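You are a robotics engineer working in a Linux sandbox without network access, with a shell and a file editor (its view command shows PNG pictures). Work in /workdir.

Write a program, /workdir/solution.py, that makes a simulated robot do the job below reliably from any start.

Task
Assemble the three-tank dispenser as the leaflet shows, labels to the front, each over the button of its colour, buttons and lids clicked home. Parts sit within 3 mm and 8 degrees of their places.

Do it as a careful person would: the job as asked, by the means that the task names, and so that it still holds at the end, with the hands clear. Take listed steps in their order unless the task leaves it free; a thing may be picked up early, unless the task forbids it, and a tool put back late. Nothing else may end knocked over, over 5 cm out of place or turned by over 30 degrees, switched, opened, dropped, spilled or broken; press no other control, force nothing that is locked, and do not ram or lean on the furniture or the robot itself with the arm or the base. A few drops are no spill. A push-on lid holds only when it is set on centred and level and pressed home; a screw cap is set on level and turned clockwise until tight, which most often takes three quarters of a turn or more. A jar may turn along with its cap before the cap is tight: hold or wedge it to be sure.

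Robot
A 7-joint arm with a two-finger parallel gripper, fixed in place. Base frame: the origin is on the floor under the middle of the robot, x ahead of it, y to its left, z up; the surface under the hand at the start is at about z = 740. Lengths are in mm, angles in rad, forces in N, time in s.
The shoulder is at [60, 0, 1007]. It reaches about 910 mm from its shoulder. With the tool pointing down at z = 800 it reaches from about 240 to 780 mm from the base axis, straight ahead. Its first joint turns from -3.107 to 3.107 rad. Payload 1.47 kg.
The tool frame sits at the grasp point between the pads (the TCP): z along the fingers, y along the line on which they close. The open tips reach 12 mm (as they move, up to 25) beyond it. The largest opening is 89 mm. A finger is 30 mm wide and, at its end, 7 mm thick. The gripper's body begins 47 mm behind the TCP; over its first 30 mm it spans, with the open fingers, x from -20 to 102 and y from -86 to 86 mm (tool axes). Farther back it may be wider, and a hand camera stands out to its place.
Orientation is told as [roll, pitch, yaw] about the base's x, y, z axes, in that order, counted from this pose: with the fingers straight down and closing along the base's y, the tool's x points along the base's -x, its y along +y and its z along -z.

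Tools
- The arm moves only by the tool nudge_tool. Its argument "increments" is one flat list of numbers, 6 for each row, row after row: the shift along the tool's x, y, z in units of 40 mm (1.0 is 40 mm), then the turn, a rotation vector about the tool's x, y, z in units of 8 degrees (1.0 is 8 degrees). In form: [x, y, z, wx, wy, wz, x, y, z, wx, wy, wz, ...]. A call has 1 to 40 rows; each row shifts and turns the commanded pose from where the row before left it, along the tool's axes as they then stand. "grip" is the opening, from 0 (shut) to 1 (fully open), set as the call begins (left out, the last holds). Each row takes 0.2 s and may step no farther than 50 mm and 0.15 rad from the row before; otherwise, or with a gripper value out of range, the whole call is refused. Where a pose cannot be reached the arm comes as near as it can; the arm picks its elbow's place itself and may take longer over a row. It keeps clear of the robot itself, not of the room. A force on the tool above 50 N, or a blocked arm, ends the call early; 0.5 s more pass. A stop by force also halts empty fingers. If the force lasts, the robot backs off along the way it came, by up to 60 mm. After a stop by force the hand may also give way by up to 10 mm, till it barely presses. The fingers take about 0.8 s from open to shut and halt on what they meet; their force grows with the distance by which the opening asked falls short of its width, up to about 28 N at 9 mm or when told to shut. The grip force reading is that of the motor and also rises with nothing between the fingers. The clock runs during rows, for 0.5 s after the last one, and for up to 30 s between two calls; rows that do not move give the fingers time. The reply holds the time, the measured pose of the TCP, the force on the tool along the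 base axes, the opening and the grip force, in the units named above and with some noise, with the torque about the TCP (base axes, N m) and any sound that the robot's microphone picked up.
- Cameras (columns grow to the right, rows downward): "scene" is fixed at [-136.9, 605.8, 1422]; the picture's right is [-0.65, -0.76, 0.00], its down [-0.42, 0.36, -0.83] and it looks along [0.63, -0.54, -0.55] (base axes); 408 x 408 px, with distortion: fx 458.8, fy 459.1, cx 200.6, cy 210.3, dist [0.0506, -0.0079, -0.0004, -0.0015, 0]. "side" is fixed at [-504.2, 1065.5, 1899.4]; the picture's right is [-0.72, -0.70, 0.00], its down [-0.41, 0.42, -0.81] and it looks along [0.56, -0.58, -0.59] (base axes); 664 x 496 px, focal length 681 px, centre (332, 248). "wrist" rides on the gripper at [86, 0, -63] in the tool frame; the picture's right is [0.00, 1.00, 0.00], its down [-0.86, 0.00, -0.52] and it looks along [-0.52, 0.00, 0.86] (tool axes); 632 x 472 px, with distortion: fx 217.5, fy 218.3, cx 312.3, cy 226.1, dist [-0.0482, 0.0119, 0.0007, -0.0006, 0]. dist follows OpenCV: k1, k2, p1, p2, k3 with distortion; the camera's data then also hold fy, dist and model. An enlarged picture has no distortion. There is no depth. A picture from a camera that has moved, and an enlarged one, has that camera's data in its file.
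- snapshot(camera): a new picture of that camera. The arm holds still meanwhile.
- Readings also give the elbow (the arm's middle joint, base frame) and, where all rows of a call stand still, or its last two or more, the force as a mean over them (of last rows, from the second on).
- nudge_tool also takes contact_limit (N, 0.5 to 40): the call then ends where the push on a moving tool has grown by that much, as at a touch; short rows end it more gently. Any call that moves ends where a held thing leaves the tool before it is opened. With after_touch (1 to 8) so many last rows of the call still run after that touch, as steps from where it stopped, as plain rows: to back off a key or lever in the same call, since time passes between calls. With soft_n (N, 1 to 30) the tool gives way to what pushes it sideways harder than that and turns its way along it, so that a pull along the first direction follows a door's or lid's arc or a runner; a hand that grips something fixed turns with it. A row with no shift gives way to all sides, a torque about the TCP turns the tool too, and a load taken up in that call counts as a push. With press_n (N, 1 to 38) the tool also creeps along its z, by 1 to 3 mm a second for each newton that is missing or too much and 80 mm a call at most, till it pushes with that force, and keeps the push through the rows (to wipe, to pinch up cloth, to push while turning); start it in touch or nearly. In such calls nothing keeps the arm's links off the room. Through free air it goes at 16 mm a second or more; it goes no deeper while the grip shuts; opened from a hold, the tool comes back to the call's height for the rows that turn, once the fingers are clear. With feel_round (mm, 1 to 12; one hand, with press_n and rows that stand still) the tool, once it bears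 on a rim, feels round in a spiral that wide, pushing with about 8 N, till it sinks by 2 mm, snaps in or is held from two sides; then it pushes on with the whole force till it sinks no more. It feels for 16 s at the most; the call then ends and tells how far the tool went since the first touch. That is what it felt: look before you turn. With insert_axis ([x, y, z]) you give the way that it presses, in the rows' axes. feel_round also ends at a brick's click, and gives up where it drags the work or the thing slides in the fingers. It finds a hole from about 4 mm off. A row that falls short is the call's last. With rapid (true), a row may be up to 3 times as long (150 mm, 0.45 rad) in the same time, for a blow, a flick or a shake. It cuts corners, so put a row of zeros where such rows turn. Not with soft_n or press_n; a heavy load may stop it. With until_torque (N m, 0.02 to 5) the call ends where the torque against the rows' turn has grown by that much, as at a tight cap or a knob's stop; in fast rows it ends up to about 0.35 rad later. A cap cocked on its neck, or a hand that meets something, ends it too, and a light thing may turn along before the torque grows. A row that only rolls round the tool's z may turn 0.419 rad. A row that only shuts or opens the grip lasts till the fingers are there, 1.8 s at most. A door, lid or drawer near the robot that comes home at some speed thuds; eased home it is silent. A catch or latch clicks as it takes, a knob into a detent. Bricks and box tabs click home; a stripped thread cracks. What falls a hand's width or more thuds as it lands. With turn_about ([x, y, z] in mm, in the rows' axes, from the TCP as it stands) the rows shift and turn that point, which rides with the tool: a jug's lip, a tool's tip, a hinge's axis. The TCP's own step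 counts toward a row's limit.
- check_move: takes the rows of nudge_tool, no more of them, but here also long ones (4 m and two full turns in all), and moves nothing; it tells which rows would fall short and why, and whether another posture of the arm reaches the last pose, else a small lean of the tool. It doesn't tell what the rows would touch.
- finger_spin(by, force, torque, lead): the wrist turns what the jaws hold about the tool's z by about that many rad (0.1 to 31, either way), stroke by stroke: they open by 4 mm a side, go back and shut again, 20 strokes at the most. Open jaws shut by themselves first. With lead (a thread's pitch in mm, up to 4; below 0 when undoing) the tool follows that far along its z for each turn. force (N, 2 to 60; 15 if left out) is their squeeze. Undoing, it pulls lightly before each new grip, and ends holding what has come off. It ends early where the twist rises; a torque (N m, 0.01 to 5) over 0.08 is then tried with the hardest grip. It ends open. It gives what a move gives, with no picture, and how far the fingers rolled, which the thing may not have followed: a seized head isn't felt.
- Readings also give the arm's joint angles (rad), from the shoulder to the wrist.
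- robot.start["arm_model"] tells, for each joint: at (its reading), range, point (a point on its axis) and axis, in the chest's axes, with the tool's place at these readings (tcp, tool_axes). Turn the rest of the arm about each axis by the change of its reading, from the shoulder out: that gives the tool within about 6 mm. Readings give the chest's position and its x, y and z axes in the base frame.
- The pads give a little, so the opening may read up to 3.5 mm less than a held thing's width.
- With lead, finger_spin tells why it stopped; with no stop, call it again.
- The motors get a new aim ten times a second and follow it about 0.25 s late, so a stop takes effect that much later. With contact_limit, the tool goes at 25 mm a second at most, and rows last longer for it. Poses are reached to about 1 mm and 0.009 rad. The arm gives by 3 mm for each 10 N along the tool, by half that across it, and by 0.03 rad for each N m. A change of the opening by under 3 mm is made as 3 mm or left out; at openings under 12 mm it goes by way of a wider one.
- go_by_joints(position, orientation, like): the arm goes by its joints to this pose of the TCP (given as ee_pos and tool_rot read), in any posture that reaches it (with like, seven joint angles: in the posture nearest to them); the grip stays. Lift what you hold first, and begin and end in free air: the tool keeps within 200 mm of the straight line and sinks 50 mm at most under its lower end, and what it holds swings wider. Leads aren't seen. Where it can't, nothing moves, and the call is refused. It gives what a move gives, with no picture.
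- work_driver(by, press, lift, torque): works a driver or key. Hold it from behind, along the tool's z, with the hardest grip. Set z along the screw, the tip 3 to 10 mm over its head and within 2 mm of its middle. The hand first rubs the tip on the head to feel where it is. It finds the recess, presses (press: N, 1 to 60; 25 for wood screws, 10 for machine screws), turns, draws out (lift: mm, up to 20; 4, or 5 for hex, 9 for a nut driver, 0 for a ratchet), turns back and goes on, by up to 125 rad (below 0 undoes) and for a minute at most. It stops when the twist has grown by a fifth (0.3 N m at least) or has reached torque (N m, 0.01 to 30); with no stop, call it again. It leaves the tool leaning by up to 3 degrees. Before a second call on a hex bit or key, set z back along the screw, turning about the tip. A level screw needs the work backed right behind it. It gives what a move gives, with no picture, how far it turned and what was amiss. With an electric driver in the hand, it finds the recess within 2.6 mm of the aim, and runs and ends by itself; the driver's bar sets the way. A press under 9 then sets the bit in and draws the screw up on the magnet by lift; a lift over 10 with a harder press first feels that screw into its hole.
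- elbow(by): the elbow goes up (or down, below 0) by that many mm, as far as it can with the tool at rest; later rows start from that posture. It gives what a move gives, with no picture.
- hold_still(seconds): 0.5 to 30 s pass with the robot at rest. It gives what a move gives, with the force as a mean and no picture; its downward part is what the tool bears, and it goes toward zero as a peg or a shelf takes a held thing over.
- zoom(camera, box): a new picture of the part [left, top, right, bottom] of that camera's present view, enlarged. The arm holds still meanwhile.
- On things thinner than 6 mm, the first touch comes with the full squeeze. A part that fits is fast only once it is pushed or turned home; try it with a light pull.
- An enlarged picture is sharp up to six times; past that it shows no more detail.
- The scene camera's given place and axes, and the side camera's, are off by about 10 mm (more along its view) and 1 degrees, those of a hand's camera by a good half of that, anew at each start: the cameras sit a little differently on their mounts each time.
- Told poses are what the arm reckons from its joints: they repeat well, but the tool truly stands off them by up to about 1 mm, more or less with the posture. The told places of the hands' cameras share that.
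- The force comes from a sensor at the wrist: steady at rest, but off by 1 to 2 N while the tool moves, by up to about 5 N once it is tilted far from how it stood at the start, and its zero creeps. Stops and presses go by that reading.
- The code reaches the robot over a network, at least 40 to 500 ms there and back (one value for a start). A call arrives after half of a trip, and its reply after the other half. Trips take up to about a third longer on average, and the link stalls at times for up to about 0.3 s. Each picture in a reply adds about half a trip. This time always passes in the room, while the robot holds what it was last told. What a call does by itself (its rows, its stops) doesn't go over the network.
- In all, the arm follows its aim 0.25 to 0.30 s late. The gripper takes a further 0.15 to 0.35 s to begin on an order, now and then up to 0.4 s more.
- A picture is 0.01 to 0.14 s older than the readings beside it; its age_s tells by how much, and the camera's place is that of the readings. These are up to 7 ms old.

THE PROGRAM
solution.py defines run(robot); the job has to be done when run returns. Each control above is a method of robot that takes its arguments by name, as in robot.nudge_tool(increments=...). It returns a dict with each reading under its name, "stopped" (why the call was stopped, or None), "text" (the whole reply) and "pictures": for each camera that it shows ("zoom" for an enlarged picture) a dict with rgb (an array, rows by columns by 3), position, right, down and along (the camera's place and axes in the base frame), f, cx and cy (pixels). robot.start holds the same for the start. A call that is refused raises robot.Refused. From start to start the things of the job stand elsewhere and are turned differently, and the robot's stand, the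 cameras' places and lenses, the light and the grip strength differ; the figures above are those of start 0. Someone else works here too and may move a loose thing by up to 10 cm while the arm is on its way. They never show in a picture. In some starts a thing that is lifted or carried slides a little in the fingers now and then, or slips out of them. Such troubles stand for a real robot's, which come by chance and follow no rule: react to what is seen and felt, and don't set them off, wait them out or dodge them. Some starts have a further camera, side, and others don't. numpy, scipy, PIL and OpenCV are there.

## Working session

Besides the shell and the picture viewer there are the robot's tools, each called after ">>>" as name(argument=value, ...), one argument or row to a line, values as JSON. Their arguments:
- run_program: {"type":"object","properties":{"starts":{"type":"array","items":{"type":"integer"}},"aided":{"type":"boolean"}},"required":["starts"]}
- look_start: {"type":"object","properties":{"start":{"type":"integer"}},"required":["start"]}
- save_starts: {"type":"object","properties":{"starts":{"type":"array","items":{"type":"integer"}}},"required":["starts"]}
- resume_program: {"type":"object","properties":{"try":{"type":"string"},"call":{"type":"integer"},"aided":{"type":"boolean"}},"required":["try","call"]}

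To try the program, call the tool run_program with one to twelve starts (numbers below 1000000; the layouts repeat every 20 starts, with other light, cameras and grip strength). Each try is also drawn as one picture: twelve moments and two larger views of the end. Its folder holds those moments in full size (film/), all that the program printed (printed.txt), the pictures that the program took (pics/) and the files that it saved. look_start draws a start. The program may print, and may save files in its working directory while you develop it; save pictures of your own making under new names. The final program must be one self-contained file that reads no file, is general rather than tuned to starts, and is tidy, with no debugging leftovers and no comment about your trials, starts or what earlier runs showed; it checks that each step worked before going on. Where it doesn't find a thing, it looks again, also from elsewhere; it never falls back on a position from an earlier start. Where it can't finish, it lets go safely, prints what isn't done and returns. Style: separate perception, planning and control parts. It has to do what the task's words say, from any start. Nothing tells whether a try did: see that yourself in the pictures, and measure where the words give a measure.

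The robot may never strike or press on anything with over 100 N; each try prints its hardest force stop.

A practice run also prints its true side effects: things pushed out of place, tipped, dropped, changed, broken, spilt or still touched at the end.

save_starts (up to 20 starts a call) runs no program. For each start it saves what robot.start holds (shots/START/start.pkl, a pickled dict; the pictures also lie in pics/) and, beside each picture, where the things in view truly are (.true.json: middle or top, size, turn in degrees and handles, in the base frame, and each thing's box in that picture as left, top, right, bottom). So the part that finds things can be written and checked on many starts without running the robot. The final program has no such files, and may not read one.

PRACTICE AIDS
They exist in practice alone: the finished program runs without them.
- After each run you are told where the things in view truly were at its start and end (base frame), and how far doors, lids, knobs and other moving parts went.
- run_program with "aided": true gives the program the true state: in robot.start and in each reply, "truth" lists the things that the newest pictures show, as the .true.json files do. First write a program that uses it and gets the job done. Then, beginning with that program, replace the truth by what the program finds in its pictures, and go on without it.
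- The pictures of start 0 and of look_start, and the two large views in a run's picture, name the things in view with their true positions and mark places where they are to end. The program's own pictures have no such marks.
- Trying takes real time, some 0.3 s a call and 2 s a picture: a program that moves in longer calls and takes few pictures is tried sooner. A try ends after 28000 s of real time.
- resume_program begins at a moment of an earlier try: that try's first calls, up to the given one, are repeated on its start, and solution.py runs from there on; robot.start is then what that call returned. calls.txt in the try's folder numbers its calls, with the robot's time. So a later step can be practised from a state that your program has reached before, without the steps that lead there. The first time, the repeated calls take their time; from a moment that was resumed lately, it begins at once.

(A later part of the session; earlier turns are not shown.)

```bash
cd /workdir; cat src/65_worker.py
```

```text
# ======================================================================================
# Control: getting about and looking round
# ======================================================================================

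class Worker:
    """Takes the hand through the room and keeps the scene up to date."""

    def __init__(self, robot):
        self.arm, self.kinematics = Arm(robot), Kinematics(robot.start)
        self.camera = Camera(self.arm)
        groups = [[self.camera.view(picture) if name == "wrist" else View(picture, Rig())]
                  for name, picture in robot.start["pictures"].items()]
        self.scene = Scene(find_table(groups, TABLE_HEIGHT))
        self.planner = Planner(self.kinematics, self.scene)
        self.held = None   # the thing in the fingers, with its pose in the tool's axes
        self.bay_hues = None
        self.stale = False   # whether things may lie otherwise than the scene has them
        self.lost = dict.fromkeys(SHAPES, 0)   # how many of each kind the last survey missed

    def points(self):
        """Points on the hand and on what it holds."""
        return hand_points(self.arm.gap, self.held and self.held.placed)

    def rise(self, height=FREE_AIR):
        """Lifts the hand straight up, over everything loose."""
        lift = self.scene.table.height + height - apply(self.arm.aim, self.points())[:, 2].min()
        if lift > 5:
            self.arm.move(shift(z=lift) @ self.arm.aim)

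    def glide(self, goal, then=()):
        """Goes to a pose, over or round whatever is in the way. Tells whether there was a way.

        The arm arrives in a posture from which it reaches the further poses as well.
        """
        arm = self.arm
        if self.planner.room_at(goal, arm.gap) < 0.5:
            LOG("  NOWAY no room", goal[:3, 3])
            return False
        load, sure = self.held and self.held.corners, not self.stale and not any(self.lost.values())
        for course in self.planner.courses(arm.aim, goal, arm.angles, self.points(), load, sure):
            if arm.reaches(course, then):
                arm.follow(course)
                return True
            LOG("  NOWAY", goal[:3, 3])
        return False

    def untangle(self):
        """Brings the arm back to its plain posture, at a place where that hardly moves the hand."""
        arm = self.arm
        postures = self.kinematics.plain_postures(heading(self.scene.table.axes), arm.angles)
        for posture in () if arm.wrist_flipped else postures:
            pose = self.kinematics.pose_at(posture)
            if self.planner.room_at(pose, arm.gap) >= 40 and self.glide(pose):
                with contextlib.suppress(NoWay):
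                    return arm.swing(pose, posture)
        return self.unwind()

    def unwind(self):
        """Brings the arm to its plain posture by the joints, from wherever it is."""
        arm, chance = self.arm, np.random.default_rng(0)
        for _ in range(4):
            with contextlib.suppress(NoWay):
                self.rise(FREE_AIR + 110)
            with contextlib.suppress(NoWay):
                way = self.planner.joint_way(arm.angles, self.points(), chance)
                for posture in way:
                    arm.swing(self.kinematics.pose_at(posture), posture)
                if way and not arm.wrist_flipped:
                    return

    def travel(self, goal, then=()):
        """Goes to a pose; an empty hand does so by way of the plain posture if that helps."""
        elbow_askew = abs(self.arm.angles[2]) > 1.0 and apart(self.arm.pose, goal) > 170
        if not self.held and (elbow_askew or self.arm.wrist_flipped):
            self.untangle()
        if self.glide(goal, then):
            return
        if not self.held and np.isfinite(self.kinematics.costs([goal])[0]):
            self.untangle()
            if self.glide(goal, then):
                return
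        raise NoWay("there is no clear way")

    def travel_with(self, goal, gap, then):
        """Takes the empty hand to a pose and an opening. On the way it has the narrower one."""
        self.rise()
        if gap < self.arm.gap:
            self.arm.grip(gap)
        self.travel(goal, then)
        if abs(self.arm.angles[0]) > 2.6:   # the shoulder has wound up on the way
            self.untangle()
            self.travel(goal, then)
        if gap > self.arm.gap + 1:
            self.arm.grip(gap)

    def visit(self, poses):
        """Goes to the first of these poses that can be reached."""
        for pose in poses:
            try:
                if self.planner.room_at(pose, self.arm.gap) > 12:
                    self.travel(pose)
                    return True
            except NoWay:
                continue
        return False

    def overhead(self, x, ys):
        """Pictures from above a row of places on the table, the nearer end first."""
        table, views = self.scene.table, []
        backward = apply(inverse(table.axes), self.arm.pose[:3, 3])[1] > ys.mean()
        for y in ys[::-1] if backward else ys:
            if self.visit(overhead_views(table, self.kinematics.shoulder, x, y)):
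                views += self.camera.halves()
        return views

    def front_row(self, attempt):
        table = self.scene.table
        inset, margin = ((140, 190), (60, 120), (220, 260))[attempt % 3]
        ys = np.linspace(table.low[1] + margin, table.high[1] - margin, 5)
        return self.overhead(table.low[0] + inset, ys)

    def back_row(self, attempt):
        table = self.scene.table
        middle = apply(inverse(table.axes), self.scene.housing[:3, 3])[1] + (0, -60, 60)[attempt % 3]
        return self.overhead(table.high[0] - 100, middle + np.array([-130, 30, 220]))

    def find_fixtures(self):
        """Finds the table's edges, the housing and the leaflet; gives the views that show them."""
        scene, views = self.scene, []
        for attempt in range(3):
            views += self.front_row(attempt)
            scene.table = find_table([views], scene.table.height)
            survey = Survey(views, scene.table)
            housing, leaflet = survey.find_housing(), survey.find_leaflet()
            if housing is not None and leaflet is not None:
                scene.housing = find_mount(survey.nearest(housing, 3), HOUSING, housing)
                scene.leaflet = scene.housing @ inverse(housing) @ leaflet
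                return views
        raise Trouble("the housing and the leaflet were not found")

    def calibrate(self, overhead):
        """Finds the camera's mount and the housing's pose, from several sides."""
        scene = self.scene
        views = Survey(overhead, scene.table).nearest(scene.housing, 3)
        corners = apply(scene.housing, corners_of(HOUSING))
        for y, *angles in ((0, 100, 5), (-30, -80, 5), (-40, 0, 5), (50, 0, -12)):
            views += self.look_from(scene.housing @ shift(-10, y, 80), corners, [angles], (290, 350, 420))
        fingers = [view.with_hand() for view in overhead[:12]]
        rough = find_mount(views, HOUSING, scene.housing)
        fit = fit_shape(views, HOUSING, rough, (5, 5, 3, 0, 0, 0.03), (3, 2, 2, 1.5, 1),
                        noise=ROUGH_NOISE, finger_views=fingers)
        if fit.match < 0.5:
            raise Trouble("the views of the housing don't agree")
        fit = fit_shape(views, HOUSING, fit.pose, (5, 5, 3, 0, 0, 0.01), (2, 1.5, 1, 1), finger_views=fingers)
        sunk = TABLE_HEIGHT - fit.pose[2, 3]   # within the pictures' error, the told height is the better one
        level = shift(z=sunk * (abs(sunk) < 3)) @ fit.pose
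        scene.housing = fit_shape(views, HOUSING, level, (5, 5, 0, 0, 0, 0.01), (1.5, 1, 1, 0.7, 0.7, 0.5),
                                  finger_views=fingers).pose
        scene.table = find_table([overhead], scene.housing[2, 3])

    def look_from(self, target, points, angles, distances):
        """Yields enlarged pictures of some points from each reachable yaw and tilt (degrees) about a pose."""
        for yaw, tilt in angles:
            if self.visit(viewpoint(target[:3, 3], far, heading(target) + deg(yaw), deg(tilt))
                          for far in distances):
                yield self.camera.close(points, 15)

    def ledges_for(self, kind):
        """The places above the table where a part can come to rest, each as its axes and half sizes."""
        scene, how = self.scene, HANDLING[kind]
        ledges = [(scene.housing @ shift(-35, 0, PLATE_TOP), (65, 150, 0)),
                  (scene.housing @ shift(z=SHELF_TOP), (22, 120, 0))]
        ledges += [(thing.pose @ shift(z=TRAY_FLOOR), (36, 88, 0))
                   for thing in scene.loose if thing.kind == "tray"]
        ledges += [(seat_of(kind, bay, scene.housing) @ shift(z=how.rim / 2), (12, 12, how.rim / 2 + 1))
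                   for bay in range(len(BAY_Y)) if (kind, bay) not in scene.fitted and how.way[2]]
        return ledges

    def search_ledges(self, views, missing):
        """Looks for parts that have fallen on the housing, at a seat or into the tray."""
        scene, housing = self.scene, self.scene.housing
        views = [*views, *self.look_from(housing @ shift(-25, 0, 60), apply(housing, corners_of(HOUSING)),
                                         ((-40, -10), (0, -20), (0, 20), (40, -10)), (300, 350, 420))]
        survey = Survey(views, scene.table)
        for kind in filter(missing.get, missing):
            found = survey.search_ledges(kind, missing[kind], self.ledges_for(kind), scene.everything())
            LOG("  on ledges", [(t.kind, t.tilt, t.pose[:3, 3].round().tolist(), round(float(t.match), 2)) for t in found])
            scene.loose += found
        return views

    def study_tank(self, tank, views, fallen):
        """Finds which end of a tank is up and where its label is, if need be from closer by."""
        scene, blockers = self.scene, self.scene.everything(but=tank)
        front = heading(scene.table.axes) - heading(tank.ground)
        yaws = sorted((45, -45, 135, -135), key=lambda yaw: abs(wrap(deg(yaw) - front)))
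        angles = [(yaw, -12) for yaw in yaws]
        closer = self.look_from(tank.ground @ shift(z=40), tank.corners, angles, (240, 300, 380))
        while True:
            tank = right_end_up(views, tank, blockers) if fallen else tank
            tank = tank if tank.tilt else read_label(views, tank, scene.wood, blockers)
            view = next(closer, None) if tank.hue is None and not tank.tilt else None
            if view is None:
                LOG("  tank", tank.tilt, tank.hue)
                return tank
            views = [*views, view]

    def missing(self):
        """How many parts of each kind are neither fitted nor known to lie about."""
        kinds = [thing.kind for thing in [*self.scene.loose, *self.scene.fitted.values()]]
        return {kind: (1 if kind == "tray" else len(BAY_Y)) - kinds.count(kind) for kind in SHAPES}

    def survey(self, views=()):
        """Finds the loose parts. While any is newly missing it looks again, from other places."""
        scene = self.scene
        for attempt in range(3):
            fallen = not views
            if not views:
                self.rise()
                views = self.front_row(attempt) + self.back_row(attempt)
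            survey = Survey(views, scene.table)
            scene.wood, leaflet, scene.loose = survey.wood, survey.find_leaflet(), []
            scene.leaflet = scene.leaflet if leaflet is None else leaflet
            scene.loose = survey.find_parts(self.missing(), scene.everything(), fallen)
            if fallen and any(self.missing().values()):
                views = self.search_ledges(views, self.missing())
            LOG("SURVEY", [(t.kind, t.tilt, *t.pose[:2, 3].round().tolist(), round(float(t.match), 2)) for t in scene.loose])
            if attempt == 2 or all(count <= self.lost[kind] for kind, count in self.missing().items()):
                break
            views = ()
        self.lost, self.stale = self.missing(), False
        for index, thing in enumerate(scene.loose):
            if thing.kind == "tank":
                scene.loose[index] = self.study_tank(thing, views, fallen)

    def read_leaflet(self, views):
        """Reads which colour belongs in which bay, if need be from closer by."""
        scene = self.scene
        plan = scene.leaflet @ SHEET_PLAN
        corners = apply(plan, [(0, y, z) for y in (-70, 70) for z in (-38, 38)])
        closer = self.look_from(plan, corners, ((0, -25), (25, -25), (-25, -25), (0, -10)), (260, 320, 400))
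        for some in itertools.chain([views], ([view] for view in closer)):
            self.bay_hues = read_leaflet(some, scene.leaflet, scene.wood, scene.everything()[1:])
            if self.bay_hues:
                return
        raise Trouble("the leaflet can't be read")

    def get_bearings(self):
        """Finds out all that has to be known before the first part is touched."""
        self.arm.grip(FULL_GAP)
        views = self.find_fixtures()
        views += self.back_row(0)
        self.calibrate(views)
        self.survey(views)
        self.read_leaflet(views)
```

```bash
cd /workdir; cat src/70_job.py
```

```text
# ======================================================================================
# Control: taking parts up and setting them down
# ======================================================================================

class Handler(Worker):
    """Takes parts up, watches how they lie in the fingers, and sets them down."""

    def __init__(self, robot):
        super().__init__(robot)
        self.width = 0.0   # of the part in the fingers

    def holding(self, kind):
        """Tells whether the opening fits the part's width; a rubber ring gives more."""
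        gap = self.arm.gap
        return -(7 if kind == "ring" else 3.5) < gap - self.width < 3 and gap > self.arm.asked_gap + 1.5

    def find_again(self, thing, span, blockers):
        """A close look at a part that is about to be gripped. Gives its pose; if hidden, as last seen."""
        yaws = turns(thing.kind, span if RESTS[thing.kind][thing.tilt] else 0)
        view = self.camera.close(thing.corners, span + 6)
        if not in_sight(view, thing, blockers):
            LOG("  hidden")
            return thing.pose
        seen = examine([view], thing, self.scene.wood, blockers, (span, span, 0), yaws)
        LOG("  seen", DEBUG[-1].notes, SHOW(inverse(thing.pose) @ DEBUG[-1].pose))
        if seen is None or (thing.kind == "button" and abs(wrap(seen.hue - thing.hue)) > 0.7):
            raise Trouble(f"the {thing.kind} is no longer where it was")
        return seen.pose

    def pick(self, grasp):
        """Grips a part, after checking that nothing near it has been moved, and measures how it is held."""
        arm, scene, thing = self.arm, self.scene, grasp.thing
        LOG("PICK", thing.kind, thing.tilt, grasp.part[:3, 3], "cost", round(grasp.cost, 2), "gap", grasp.gap, SHOW(grasp.pose @ FINGERS_DOWN))
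        self.planner.tried.append(grasp.pose)
        lift = scene.table.height + FREE_AIR - apply(grasp.pose, hand_points(grasp.gap))[:, 2].min()
        self.travel_with(shift(z=max(lift, 45)) @ grasp.pose, grasp.gap, with_leeway(grasp.pose))
        arm.rest()
        if scene.changed(self.camera.whole(), grasp.part[:3, 3]):
            raise Trouble("something has been moved")
        arm.approach(shift(z=45) @ grasp.pose)
        blockers = scene.everything(but=thing)
        thing.pose = self.find_again(thing.at(grasp.part), 8.0, blockers)
        target = thing.pose @ grasp.hand
        arm.move(shift(z=45) @ target)
        arm.approach(target)
        arm.settle(target, 1.0)
        closer = self.find_again(thing, 2.0, blockers)
        if apart(closer, thing.pose) > 3:
            thing.pose = closer
            arm.approach(closer @ grasp.hand)
        arm.grip(0)
        self.width = grasp.width
        if not self.holding(thing.kind):
            raise Trouble(f"the fingers missed the {thing.kind}")
        fit = fit_shape([self.camera.close(thing.corners, 10)], squeezed(thing.kind, grasp.hand, arm.gap),
                        thing.pose, (2, 3, 0, 0, 0, 0.05), FINE, blockers, thing.ground)
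        LOG("  gripped", round(fit.match, 2), fit.points, SHOW(grasp.hand @ inverse(arm.pose) @ fit.pose))
        gone = [thing, *self.planner.contents(thing)]
        scene.loose = [other for other in scene.loose if other not in gone]
        may_hide_parts = thing.kind == "tray" and any(self.lost.values())
        self.stale |= len(gone) > 1 or may_hide_parts
        self.held = thing.at(inverse(arm.pose) @ fit.pose)
        self.draw_out()

    def draw_out(self):
        """Takes a tray or a button that reaches into the housing out to the front."""
        arm, housing = self.arm, self.scene.housing
        x, y, z = apply(inverse(housing) @ arm.pose, self.held.corners).T
        inside = (x > -37) & (x < WALL_FRONT + 3) & (np.abs(y) < 112) & (z < SHELF_TOP - 3)
        if HANDLING[self.held.kind].way[0] and inside.any():
            arm.approach(shift(z=max(PLATE_TOP + 12 - z.min(), 0)) @ arm.aim)
            arm.approach(shift(*housing[:3, 0] * (-62 - x[inside].max())) @ arm.aim)

    def check_hold(self, also=np.zeros((0, 3))):
        """Measures anew how the part lies between the fingers: it may have slid.

        Gives the picture, which shows some further points as well.
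        """
        held = self.held
        if not self.holding(held.kind):
            raise Trouble(f"the {held.kind} has left the fingers")
        corners = apply(self.arm.pose, held.corners)
        view = self.camera.close(np.r_[corners, corners - 20 * UP, also], 12)
        pose = find_in_fingers(view, held, self.arm.gap, self.scene.built())
        held.pose = inverse(view.tool) @ (shift(z=-12) @ view.tool @ held.pose if pose is None else pose)
        if pose is None:
            raise Trouble(f"it can't be told how the {held.kind} lies in the fingers")
        return view

    def let_go(self):
        self.arm.grip(self.width + 9)
        self.held = None

    def put_down(self, depth):
        """Lowers the held part until it touches something, and lets go."""
        self.arm.feel(shift(z=-depth) @ self.arm.aim, 3.0, 2.0)
        if not self.holding(self.held.kind):
            raise Trouble(f"the {self.held.kind} has left the fingers")
        self.let_go()

    def set_aside(self, tilt, keep_free=()):
        """Sets the held part down on a free spot of the table, at this tilt."""
        arm, held = self.arm, self.held
        self.draw_out()
        spots = self.planner.free_spots(held.at(arm.pose @ held.pose), inverse(held.pose), tilt, keep_free)
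        for spot in itertools.islice(spots, 6):
            LOG("ASIDE", held.kind, tilt, spot.pose[:3, 3], SHOW(spot.pose @ inverse(held.pose) @ FINGERS_DOWN))
            down = spot.pose @ inverse(held.pose)
            if self.glide(shift(z=CARRY_GAP) @ down, with_leeway(down)):
                self.check_hold()
                arm.move(shift(z=CARRY_GAP) @ spot.pose @ inverse(held.pose))
                self.put_down(CARRY_GAP + 8)
                self.scene.loose.append(spot)
                self.stale |= tilt != held.tilt
                if spot.kind == "tank" and spot.hue is None and not self.stale:
                    self.rise()
                    self.scene.loose[-1] = self.study_tank(spot, [], False)
                return
        raise NoWay(f"there is no room to set the {held.kind} down")

    def clear_away(self, things, keep_free=()):
        """Moves one of these things, or something that hinders that, to a free spot."""
        grasp = self.planner.grasp_for_clearing(things)
        if grasp is None:
            raise NoWay(f"the {things[0].kind} can't be taken up")
        self.pick(grasp)
        self.set_aside(grasp.thing.tilt, [(WORKING_ROOM, self.scene.housing), *keep_free])

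    def stand_up(self, thing):
        """Turns a fallen part toward upright; where it lies badly for that, moves it first."""
        grasp = self.planner.grasp_for_righting(thing)
        if grasp is None:
            return self.clear_away([thing])
        self.pick(grasp)
        return self.set_aside(righted(thing.tilt))

    def recover(self):
        """Gets the hand empty and free after something went wrong."""
        arm = self.arm
        with contextlib.suppress(*MISHAPS):
            arm.rest()
            if self.held and self.holding(self.held.kind):
                self.set_aside(self.held.tilt)
        if self.held:
            self.stale = True
            with contextlib.suppress(Trouble):
                if self.holding(self.held.kind):
                    lowest = apply(arm.pose, hand_points(arm.gap))[:, 2].min()
                    self.put_down(lowest - self.scene.table.height + 2)
            self.held = None
        with contextlib.suppress(Trouble):
            if arm.loaded:
                arm.grip(arm.gap + 9)
            self.rise()


# ======================================================================================
# The job
# ======================================================================================

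TRAY = ("tray", 1)
STEPS = [TRAY] + [(kind, bay) for kind in ("button", "valve", "ring", "tank", "lid") for bay in range(3)]
RESTS_ON = {"ring": "valve", "tank": "ring", "lid": "tank"}
COLOURED = ("button", "tank")
BAY_NAMES = ("left", "middle", "right")
ATTEMPTS = 8          # for each step
HARDEST_PUSH = 41.0
THREADED = 4.0        # how far over its seat a ring is let go


class Assembler(Handler):
    """Fetches the parts one by one, puts them in and checks them."""

    def __init__(self, robot):
        super().__init__(robot)
        self.done, self.failures = set(), dict.fromkeys(STEPS, 0)
        self.tray_searched = set()

    def belongs(self, thing, bay):
        """Tells whether a part may go in this bay: buttons and labels must have the leaflet's colour."""
        if thing.kind not in COLOURED:
            return True
        return thing.hue is not None and np.argmin(np.abs(wrap(np.array(self.bay_hues) - thing.hue))) == bay

    def fetch(self, kind, bay):
        """Takes up a part for this seat, after standing it up and clearing away what hinders that."""
        scene, seat = self.scene, seat_of(kind, bay, self.scene.housing)
        for _ in range(10):
            if self.stale:
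                self.survey()
            things = [thing for thing in scene.loose if thing.kind == kind]
            ready = [thing for thing in things if not thing.tilt and self.belongs(thing, bay)]
            fallen = [thing for thing in things if thing.tilt]
            unread = [thing for thing in things if not thing.tilt and kind == "tank" and thing.hue is None]
            grasps = filter(None, [self.planner.grasp_for_seat(thing, seat) for thing in ready])
            grasp = min(grasps, key=lambda grasp: grasp.cost + 4 * len(grasp.in_way), default=None)
            if grasp and not grasp.in_way:
                return self.pick(grasp)
            if grasp:
                self.clear_away(grasp.in_way, [(hand_shape(grasp.gap), grasp.pose)])
            elif self.may_lie_in_tray(kind, bay, ready + fallen):
                self.take_tray_out()
                raise NoWay("the tray has to go back in first")
            elif ready:
                self.clear_away(ready)
            elif unread:
                self.clear_away(unread)
            elif fallen:
                self.stand_up(fallen[0])
            else:
                raise Missing(f"no {kind} for the {BAY_NAMES[bay]} bay is in sight")
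        raise NoWay(f"the way to the {kind} can't be cleared")

    def may_lie_in_tray(self, kind, bay, things):
        """Tells whether the part for a seat may be in the fitted tray, and the tray can come out for it."""
        tray = self.scene.fitted.get(TRAY)
        if tray is None or (not things and (not self.lost[kind] or (kind, bay) in self.tray_searched)):
            return False
        self.tray_searched.add((kind, bay))
        return (all(thing in self.planner.contents(tray) for thing in things)
                and self.planner.can_fit("tray", tray.pose))

    def take_tray_out(self):
        """Sets the fitted tray aside, so that what lies in it can be seen and reached."""
        tray = self.scene.fitted.pop(TRAY)
        self.scene.loose.append(tray)
        self.done.discard(TRAY)
        self.clear_away([tray])
        self.stale, self.lost = True, dict.fromkeys(SHAPES, 0)

    # ---- Putting a part in

    def local_seat(self, view, kind, bay):
        """The seat as this view shows it: the arm's reckoning is off a little with each posture."""
        scene = self.scene
        in_hand = [(SHAPES[kind], view.tool @ self.held.pose)] if self.held else []
        if kind == "lid":
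            tank = scene.fitted["tank", bay]
            freedom = (1.0, 1.0, 0.3, 0, 0, 0.02)
            if in_hand:
                rim = search_shape([view], TANK_RIM, tank.pose, (3, 3, 0), 0.5, deg([-2, 0, 2]), in_hand)
                fit = fit_shape([view], TANK_RIM, rim, freedom, FINE[2:], in_hand, noise=0.0)
            else:
                fit = fit_shape([view], *tank.placed, freedom, FINE[1:], noise=0.0)
            LOG("  seat", round(fit.match, 2), fit.points, SHOW(inverse(tank.pose) @ fit.pose))
            return fit.pose @ shift(z=HANDLING["lid"].seat[1] - HANDLING["tank"].seat[1])
        fit = fit_shape([view], HOUSING, scene.housing, (1.0, 1.0, 0.3, 0, 0, 0.002), FINE[1:],
                        in_hand + scene.built()[1:], noise=0.0)
        LOG("  seat", round(fit.match, 2), fit.points, SHOW(inverse(scene.housing) @ fit.pose))
        if kind == "ring" and in_hand:   # it has little play on its pin, so the valve itself is aimed at
            valve = fit_shape([view], SHAPES["valve"], seat_of("valve", bay, fit.pose), (1, 1, 0, 0, 0, 0),
                              FINE[1:], in_hand + scene.built(but=("valve", bay)), noise=0.0)
            LOG("  valve", round(valve.match, 2), valve.points, SHOW(inverse(seat_of("valve", bay, fit.pose)) @ valve.pose))
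            if valve.match > 0.6:
                return valve.pose @ shift(z=HANDLING["ring"].seat[1] - HANDLING["valve"].seat[1])
        return seat_of(kind, bay, fit.pose)

    def drive(self, home, way, unloaded, limit_at):
        """Pushes toward home in small steps, up to a force that depends on how far it still is.

        A part that slips on as the hand eases off is pushed again. Gives the distance left; if the
        part has slid in the fingers, the distance at which it was held up.
        """
        arm, clicks, force, held_up = self.arm, self.arm.clicks, 0.0, []

        def short():
            return (home - arm.pose)[:3, 3] @ way

        def finished():
            return force >= limit_at(short()) or short() < -4 or (arm.clicks > clicks and short() < 3)
        for _ in range(30):
            if finished():
                arm.relax(unloaded)
                if finished():
                    break
                force = 0.0
            force = arm.push(way, np.clip((limit_at(short()) - force) / 2.2, 1.0, 3.0), unloaded)
            held_up += [short()] if force > 22 else []
        arm.relax(unloaded)
        LOG("  driven: short", round(short(), 1), "force", round(force, 1), "clicks", arm.clicks - clicks, "side", (home - arm.pose)[:3, 3])
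        return 0.0 if arm.clicks > clicks else held_up[0] if held_up and short() < -2.5 else short()

    def lower_between_rails(self, seat, home):
        """Lowers the tray onto the plate. Where it meets a rail, it steps away from that side."""
        arm, high, unloaded = self.arm, self.arm.aim, self.arm.moment
        for _ in range(6):
            arm.feel(shift(z=-16) @ high, 3.0, 2.5)
            LOG("  lowered", (arm.pose - home)[:3, 3])
            if (arm.pose - home)[2, 3] < 3:
                return True
            arm.move(shift(z=-1.5) @ arm.aim, rest=2)
            high = shift(*-np.sign((arm.moment - unloaded) @ seat[:3, 0]) * 0.8 * seat[:3, 1]) @ high
            arm.move(high)
        return False

    def thread_ring(self, home, unloaded, again):
        """Lowers the ring down its pin, from where it slides home by itself. Tells whether it is on.

        A squeezed ring springs out of the fingers if it is forced. So the grip is eased, and the push is
        light until the pin shows by spreading the fingers, or the aim has been measured again.
        """
        arm = self.arm

        def short():
            return (arm.pose - home)[2, 3]
        arm.ease_grip(self.width - 5.5)
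        eased = arm.gap
        LOG("  eased", arm.asked_gap, arm.gap)
        arm.feel(shift(z=THREADED - short()) @ arm.aim, 3.0, 1.5)
        LOG("  felt", (arm.pose - home)[:3, 3], arm.gap, arm.force - unloaded)
        for _ in range(14):
            if short() < THREADED + 3.5 or not self.holding("ring"):
                break
            force = arm.push(-UP, 1.5 if short() > 14 else 3.0, unloaded)
            if force > (13 if again or arm.gap > eased + 1 else 6):
                break
        arm.relax(unloaded)
        LOG("  threaded", (arm.pose - home)[:3, 3], arm.gap)
        return short() < 13

    def push_in(self, kind, home, way, unloaded, feel_round=False):
        """Pushes the held part into its seat. Tells whether it got well in."""
        arm, how = self.arm, HANDLING[kind]

        def limit_at(short):
            return 14.0 if short > how.rim - 3 else HARDEST_PUSH if how.clicks or short > 2 else 7.0
        arm.feel(shift(*way * ((home - arm.pose)[:3, 3] @ way + 4)) @ arm.aim, 5.0, 2.5)
        LOG("  felt", (home - arm.pose)[:3, 3])
        short = self.drive(home, way, unloaded, limit_at) if self.holding(kind) else np.inf
        if short > how.rim - 3 and feel_round and self.holding(kind):
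            arm.feel_round(way)
            short = self.drive(home, way, unloaded, limit_at)
        return -3.5 < short < 0.55 * how.rim

    def put_in(self, kind, seat, again):
        """Takes the held part along its way in. Tells whether it got well in; if not, backs out."""
        arm, way = self.arm, seat[:3, :3] @ HANDLING[kind].way
        hover, start, home = [stop @ inverse(self.held.pose) for stop in way_in(kind, seat)]
        arm.move(hover)
        unloaded = arm.rest()
        arm.feel(start, 6.0, 8.0)
        if apart(arm.pose, start) < 4:
            arm.settle(start, 0.6, way)
            if kind == "ring":
                went_in = self.thread_ring(home, unloaded, again)
            elif kind == "tray":
                went_in = self.lower_between_rails(seat, home) and self.push_in(kind, home, way, unloaded)
            else:
                went_in = self.push_in(kind, home, way, unloaded, again)
            if went_in:
                return True
            arm.move(start)
        arm.move(hover)
        return False

    def insert(self, kind, bay):
        """Puts the held part in its seat and lets go. Gives the seat as it was seen."""
        seat = seat_of(kind, bay, self.scene.housing)
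        hover, start, home = [stop @ inverse(self.held.pose) for stop in way_in(kind, seat)]
        self.travel(hover, [start, *with_leeway(home)])
        for attempt in range(4):
            view = self.check_hold(Thing(kind, seat).corners)
            if not self.planner.can_insert(kind, inverse(self.held.pose), seat):
                raise NoWay(f"the {kind} has slid too far in the fingers")
            seat = self.local_seat(view, kind, bay)
            if self.put_in(kind, seat, attempt > 0) and self.holding(kind):
                self.let_go()
                return seat
        raise Trouble(f"the {kind} doesn't go in")

    def press_home(self, kind, seat):
        """Presses a part that sits in its seat home with the finger tips."""
        arm, how = self.arm, HANDLING[kind]
        (gap, x, z), way = how.press, seat[:3, :3] @ how.way
        home = seat @ hand_pose((x, 0, z + finger_reach(gap)), 0)
        start = shift(*-way * (how.rim + 5)) @ home

        def limit_at(short):
            return HARDEST_PUSH if how.clicks else 28.0 if short > 1.5 else 14.0
        arm.move(shift(z=35) @ arm.aim)
        self.travel_with(start, gap, with_leeway(home))
        unloaded = arm.rest()
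        arm.settle(start, 0.8, way)
        arm.feel(shift(*way * (how.rim + 9)) @ arm.aim, 5.0, 2.5)
        self.drive(home, way, unloaded, limit_at)
        arm.move(start)

    def inspect(self, kind, bay, yaw):
        """Looks at a seat. Gives it as seen, and the part that is found in or just before it."""
        scene, shape, how = self.scene, SHAPES[kind], HANDLING[kind]
        seat = seat_of(kind, bay, scene.housing)
        target = apply(seat, corners_of(shape).mean(0))
        if not self.visit(viewpoint(target, far, heading(seat) + yaw, deg(tilt))
                          for far, tilt in ((190, -8), (190, 0), (240, 0), (300, 8))):
            raise NoWay(f"the {kind} can't be looked at")
        view = self.camera.close(Thing(kind, seat).corners, 22)
        seat = self.local_seat(view, kind, bay)
        others = scene.built(but=(kind, bay))
        along = np.abs(how.way)
        guess = search_shape([view], shape, seat @ shift(*-8 * how.way), 11 * along, 1.0, blockers=others)
        freedom = np.r_[0.6 + 2 * along, 0.02, 0.02, 0.03]
        fit = fit_shape([view], shape, guess, freedom, FINE, others, noise=0.0)
        thing = recognise([view], Thing(kind, fit.pose, match=fit.match), scene.wood, others)
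        LOG("  placed", kind, DEBUG[-1].notes, fit.points, SHOW(inverse(seat) @ fit.pose), thing is not None)
        if thing and kind == "tank":
            thing = read_label([view], thing, scene.wood, others)
        return seat, thing if fit.match > 0.5 else None

    # ---- The steps

    def install(self, kind, bay):
        """Fetches a part and puts it in. One that should click and did not is pressed home."""
        arm, scene = self.arm, self.scene
        self.fetch(kind, bay)
        part, clicks = self.held.at(seat_of(kind, bay, scene.housing)), arm.clicks
        try:
            seat = self.insert(kind, bay)
        except Trouble:
            if self.held and not self.holding(kind) and apart(arm.pose @ self.held.pose, part.pose) < 55:
                scene.fitted[kind, bay] = part   # it may have dropped into its seat; a look there will tell
            raise
        scene.fitted[kind, bay] = part
        if HANDLING[kind].clicks and arm.clicks == clicks:
            self.press_home(kind, seat)

    def confirm(self, kind, bay):
        """Makes sure that the right part is home in a seat, pressing it if it stands out."""
        for yaw in deg([0, 25, -25]):
            seat, thing = self.inspect(kind, bay, yaw)
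            if thing is None or not self.belongs(thing, bay):
                continue
            off = untwist(inverse(seat) @ thing.pose)
            if np.linalg.norm(off[3:]) > deg(6):
                continue
            if off[:3] @ HANDLING[kind].way < -2:
                self.press_home(kind, seat)
            elif np.linalg.norm(off[:3]) < 2.6:
                return
        del self.scene.fitted[kind, bay]
        raise Trouble(f"the {kind} is not in its place")

    def next_step(self):
        """The first step of the leaflet that is not done, can be done and has not been given up."""
        for kind, bay in STEPS:
            ready = kind not in RESTS_ON or (RESTS_ON[kind], bay) in self.done
            if ready and (kind, bay) not in self.done and self.failures[kind, bay] < ATTEMPTS:
                return kind, bay
        return None

    def work(self):
        """Goes through the steps. After a mishap it frees the hand and takes the step up again."""
        while step := self.next_step():
            try:
                LOG("=====", *step)
                LOG_STATE(self)
                if step not in self.scene.fitted:
                    self.install(*step)
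                self.confirm(*step)
                self.done.add(step)
            except MISHAPS as trouble:
                LOG("TROUBLE", *step, trouble, "" if isinstance(trouble, Trouble) else "CRASH " + __import__("traceback").format_exc())
                LOG_STATE(self)
                self.failures[step] += ATTEMPTS / 2 if isinstance(trouble, Missing) else 1
                self.stale |= not isinstance(trouble, NoWay)
                self.recover()

    def assemble(self):
        """Does all the steps; then tries again what is left, and looks at each part with nothing on it."""
        self.work()
        self.failures = {step: min(count, ATTEMPTS - 3) for step, count in self.failures.items()}
        self.done = {(kind, bay) for kind, bay in self.done if kind in RESTS_ON.values()}
        self.work()


def run(robot):
    try:
        job = Assembler(robot)
    except MISHAPS as trouble:
        print("Nothing is done: the table was not found.", trouble)
        return
    try:
        job.get_bearings()
        LOG_CAL(job)
        job.assemble()
    except MISHAPS as trouble:
        print("Stopped:", trouble)
    finally:
        job.recover()
    missing = [kind if kind == "tray" else f"{BAY_NAMES[bay]} {kind}" for kind, bay in STEPS
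               if (kind, bay) not in job.done]
    print("Not done: " + ", ".join(missing) if missing else "The dispenser is assembled.")
```

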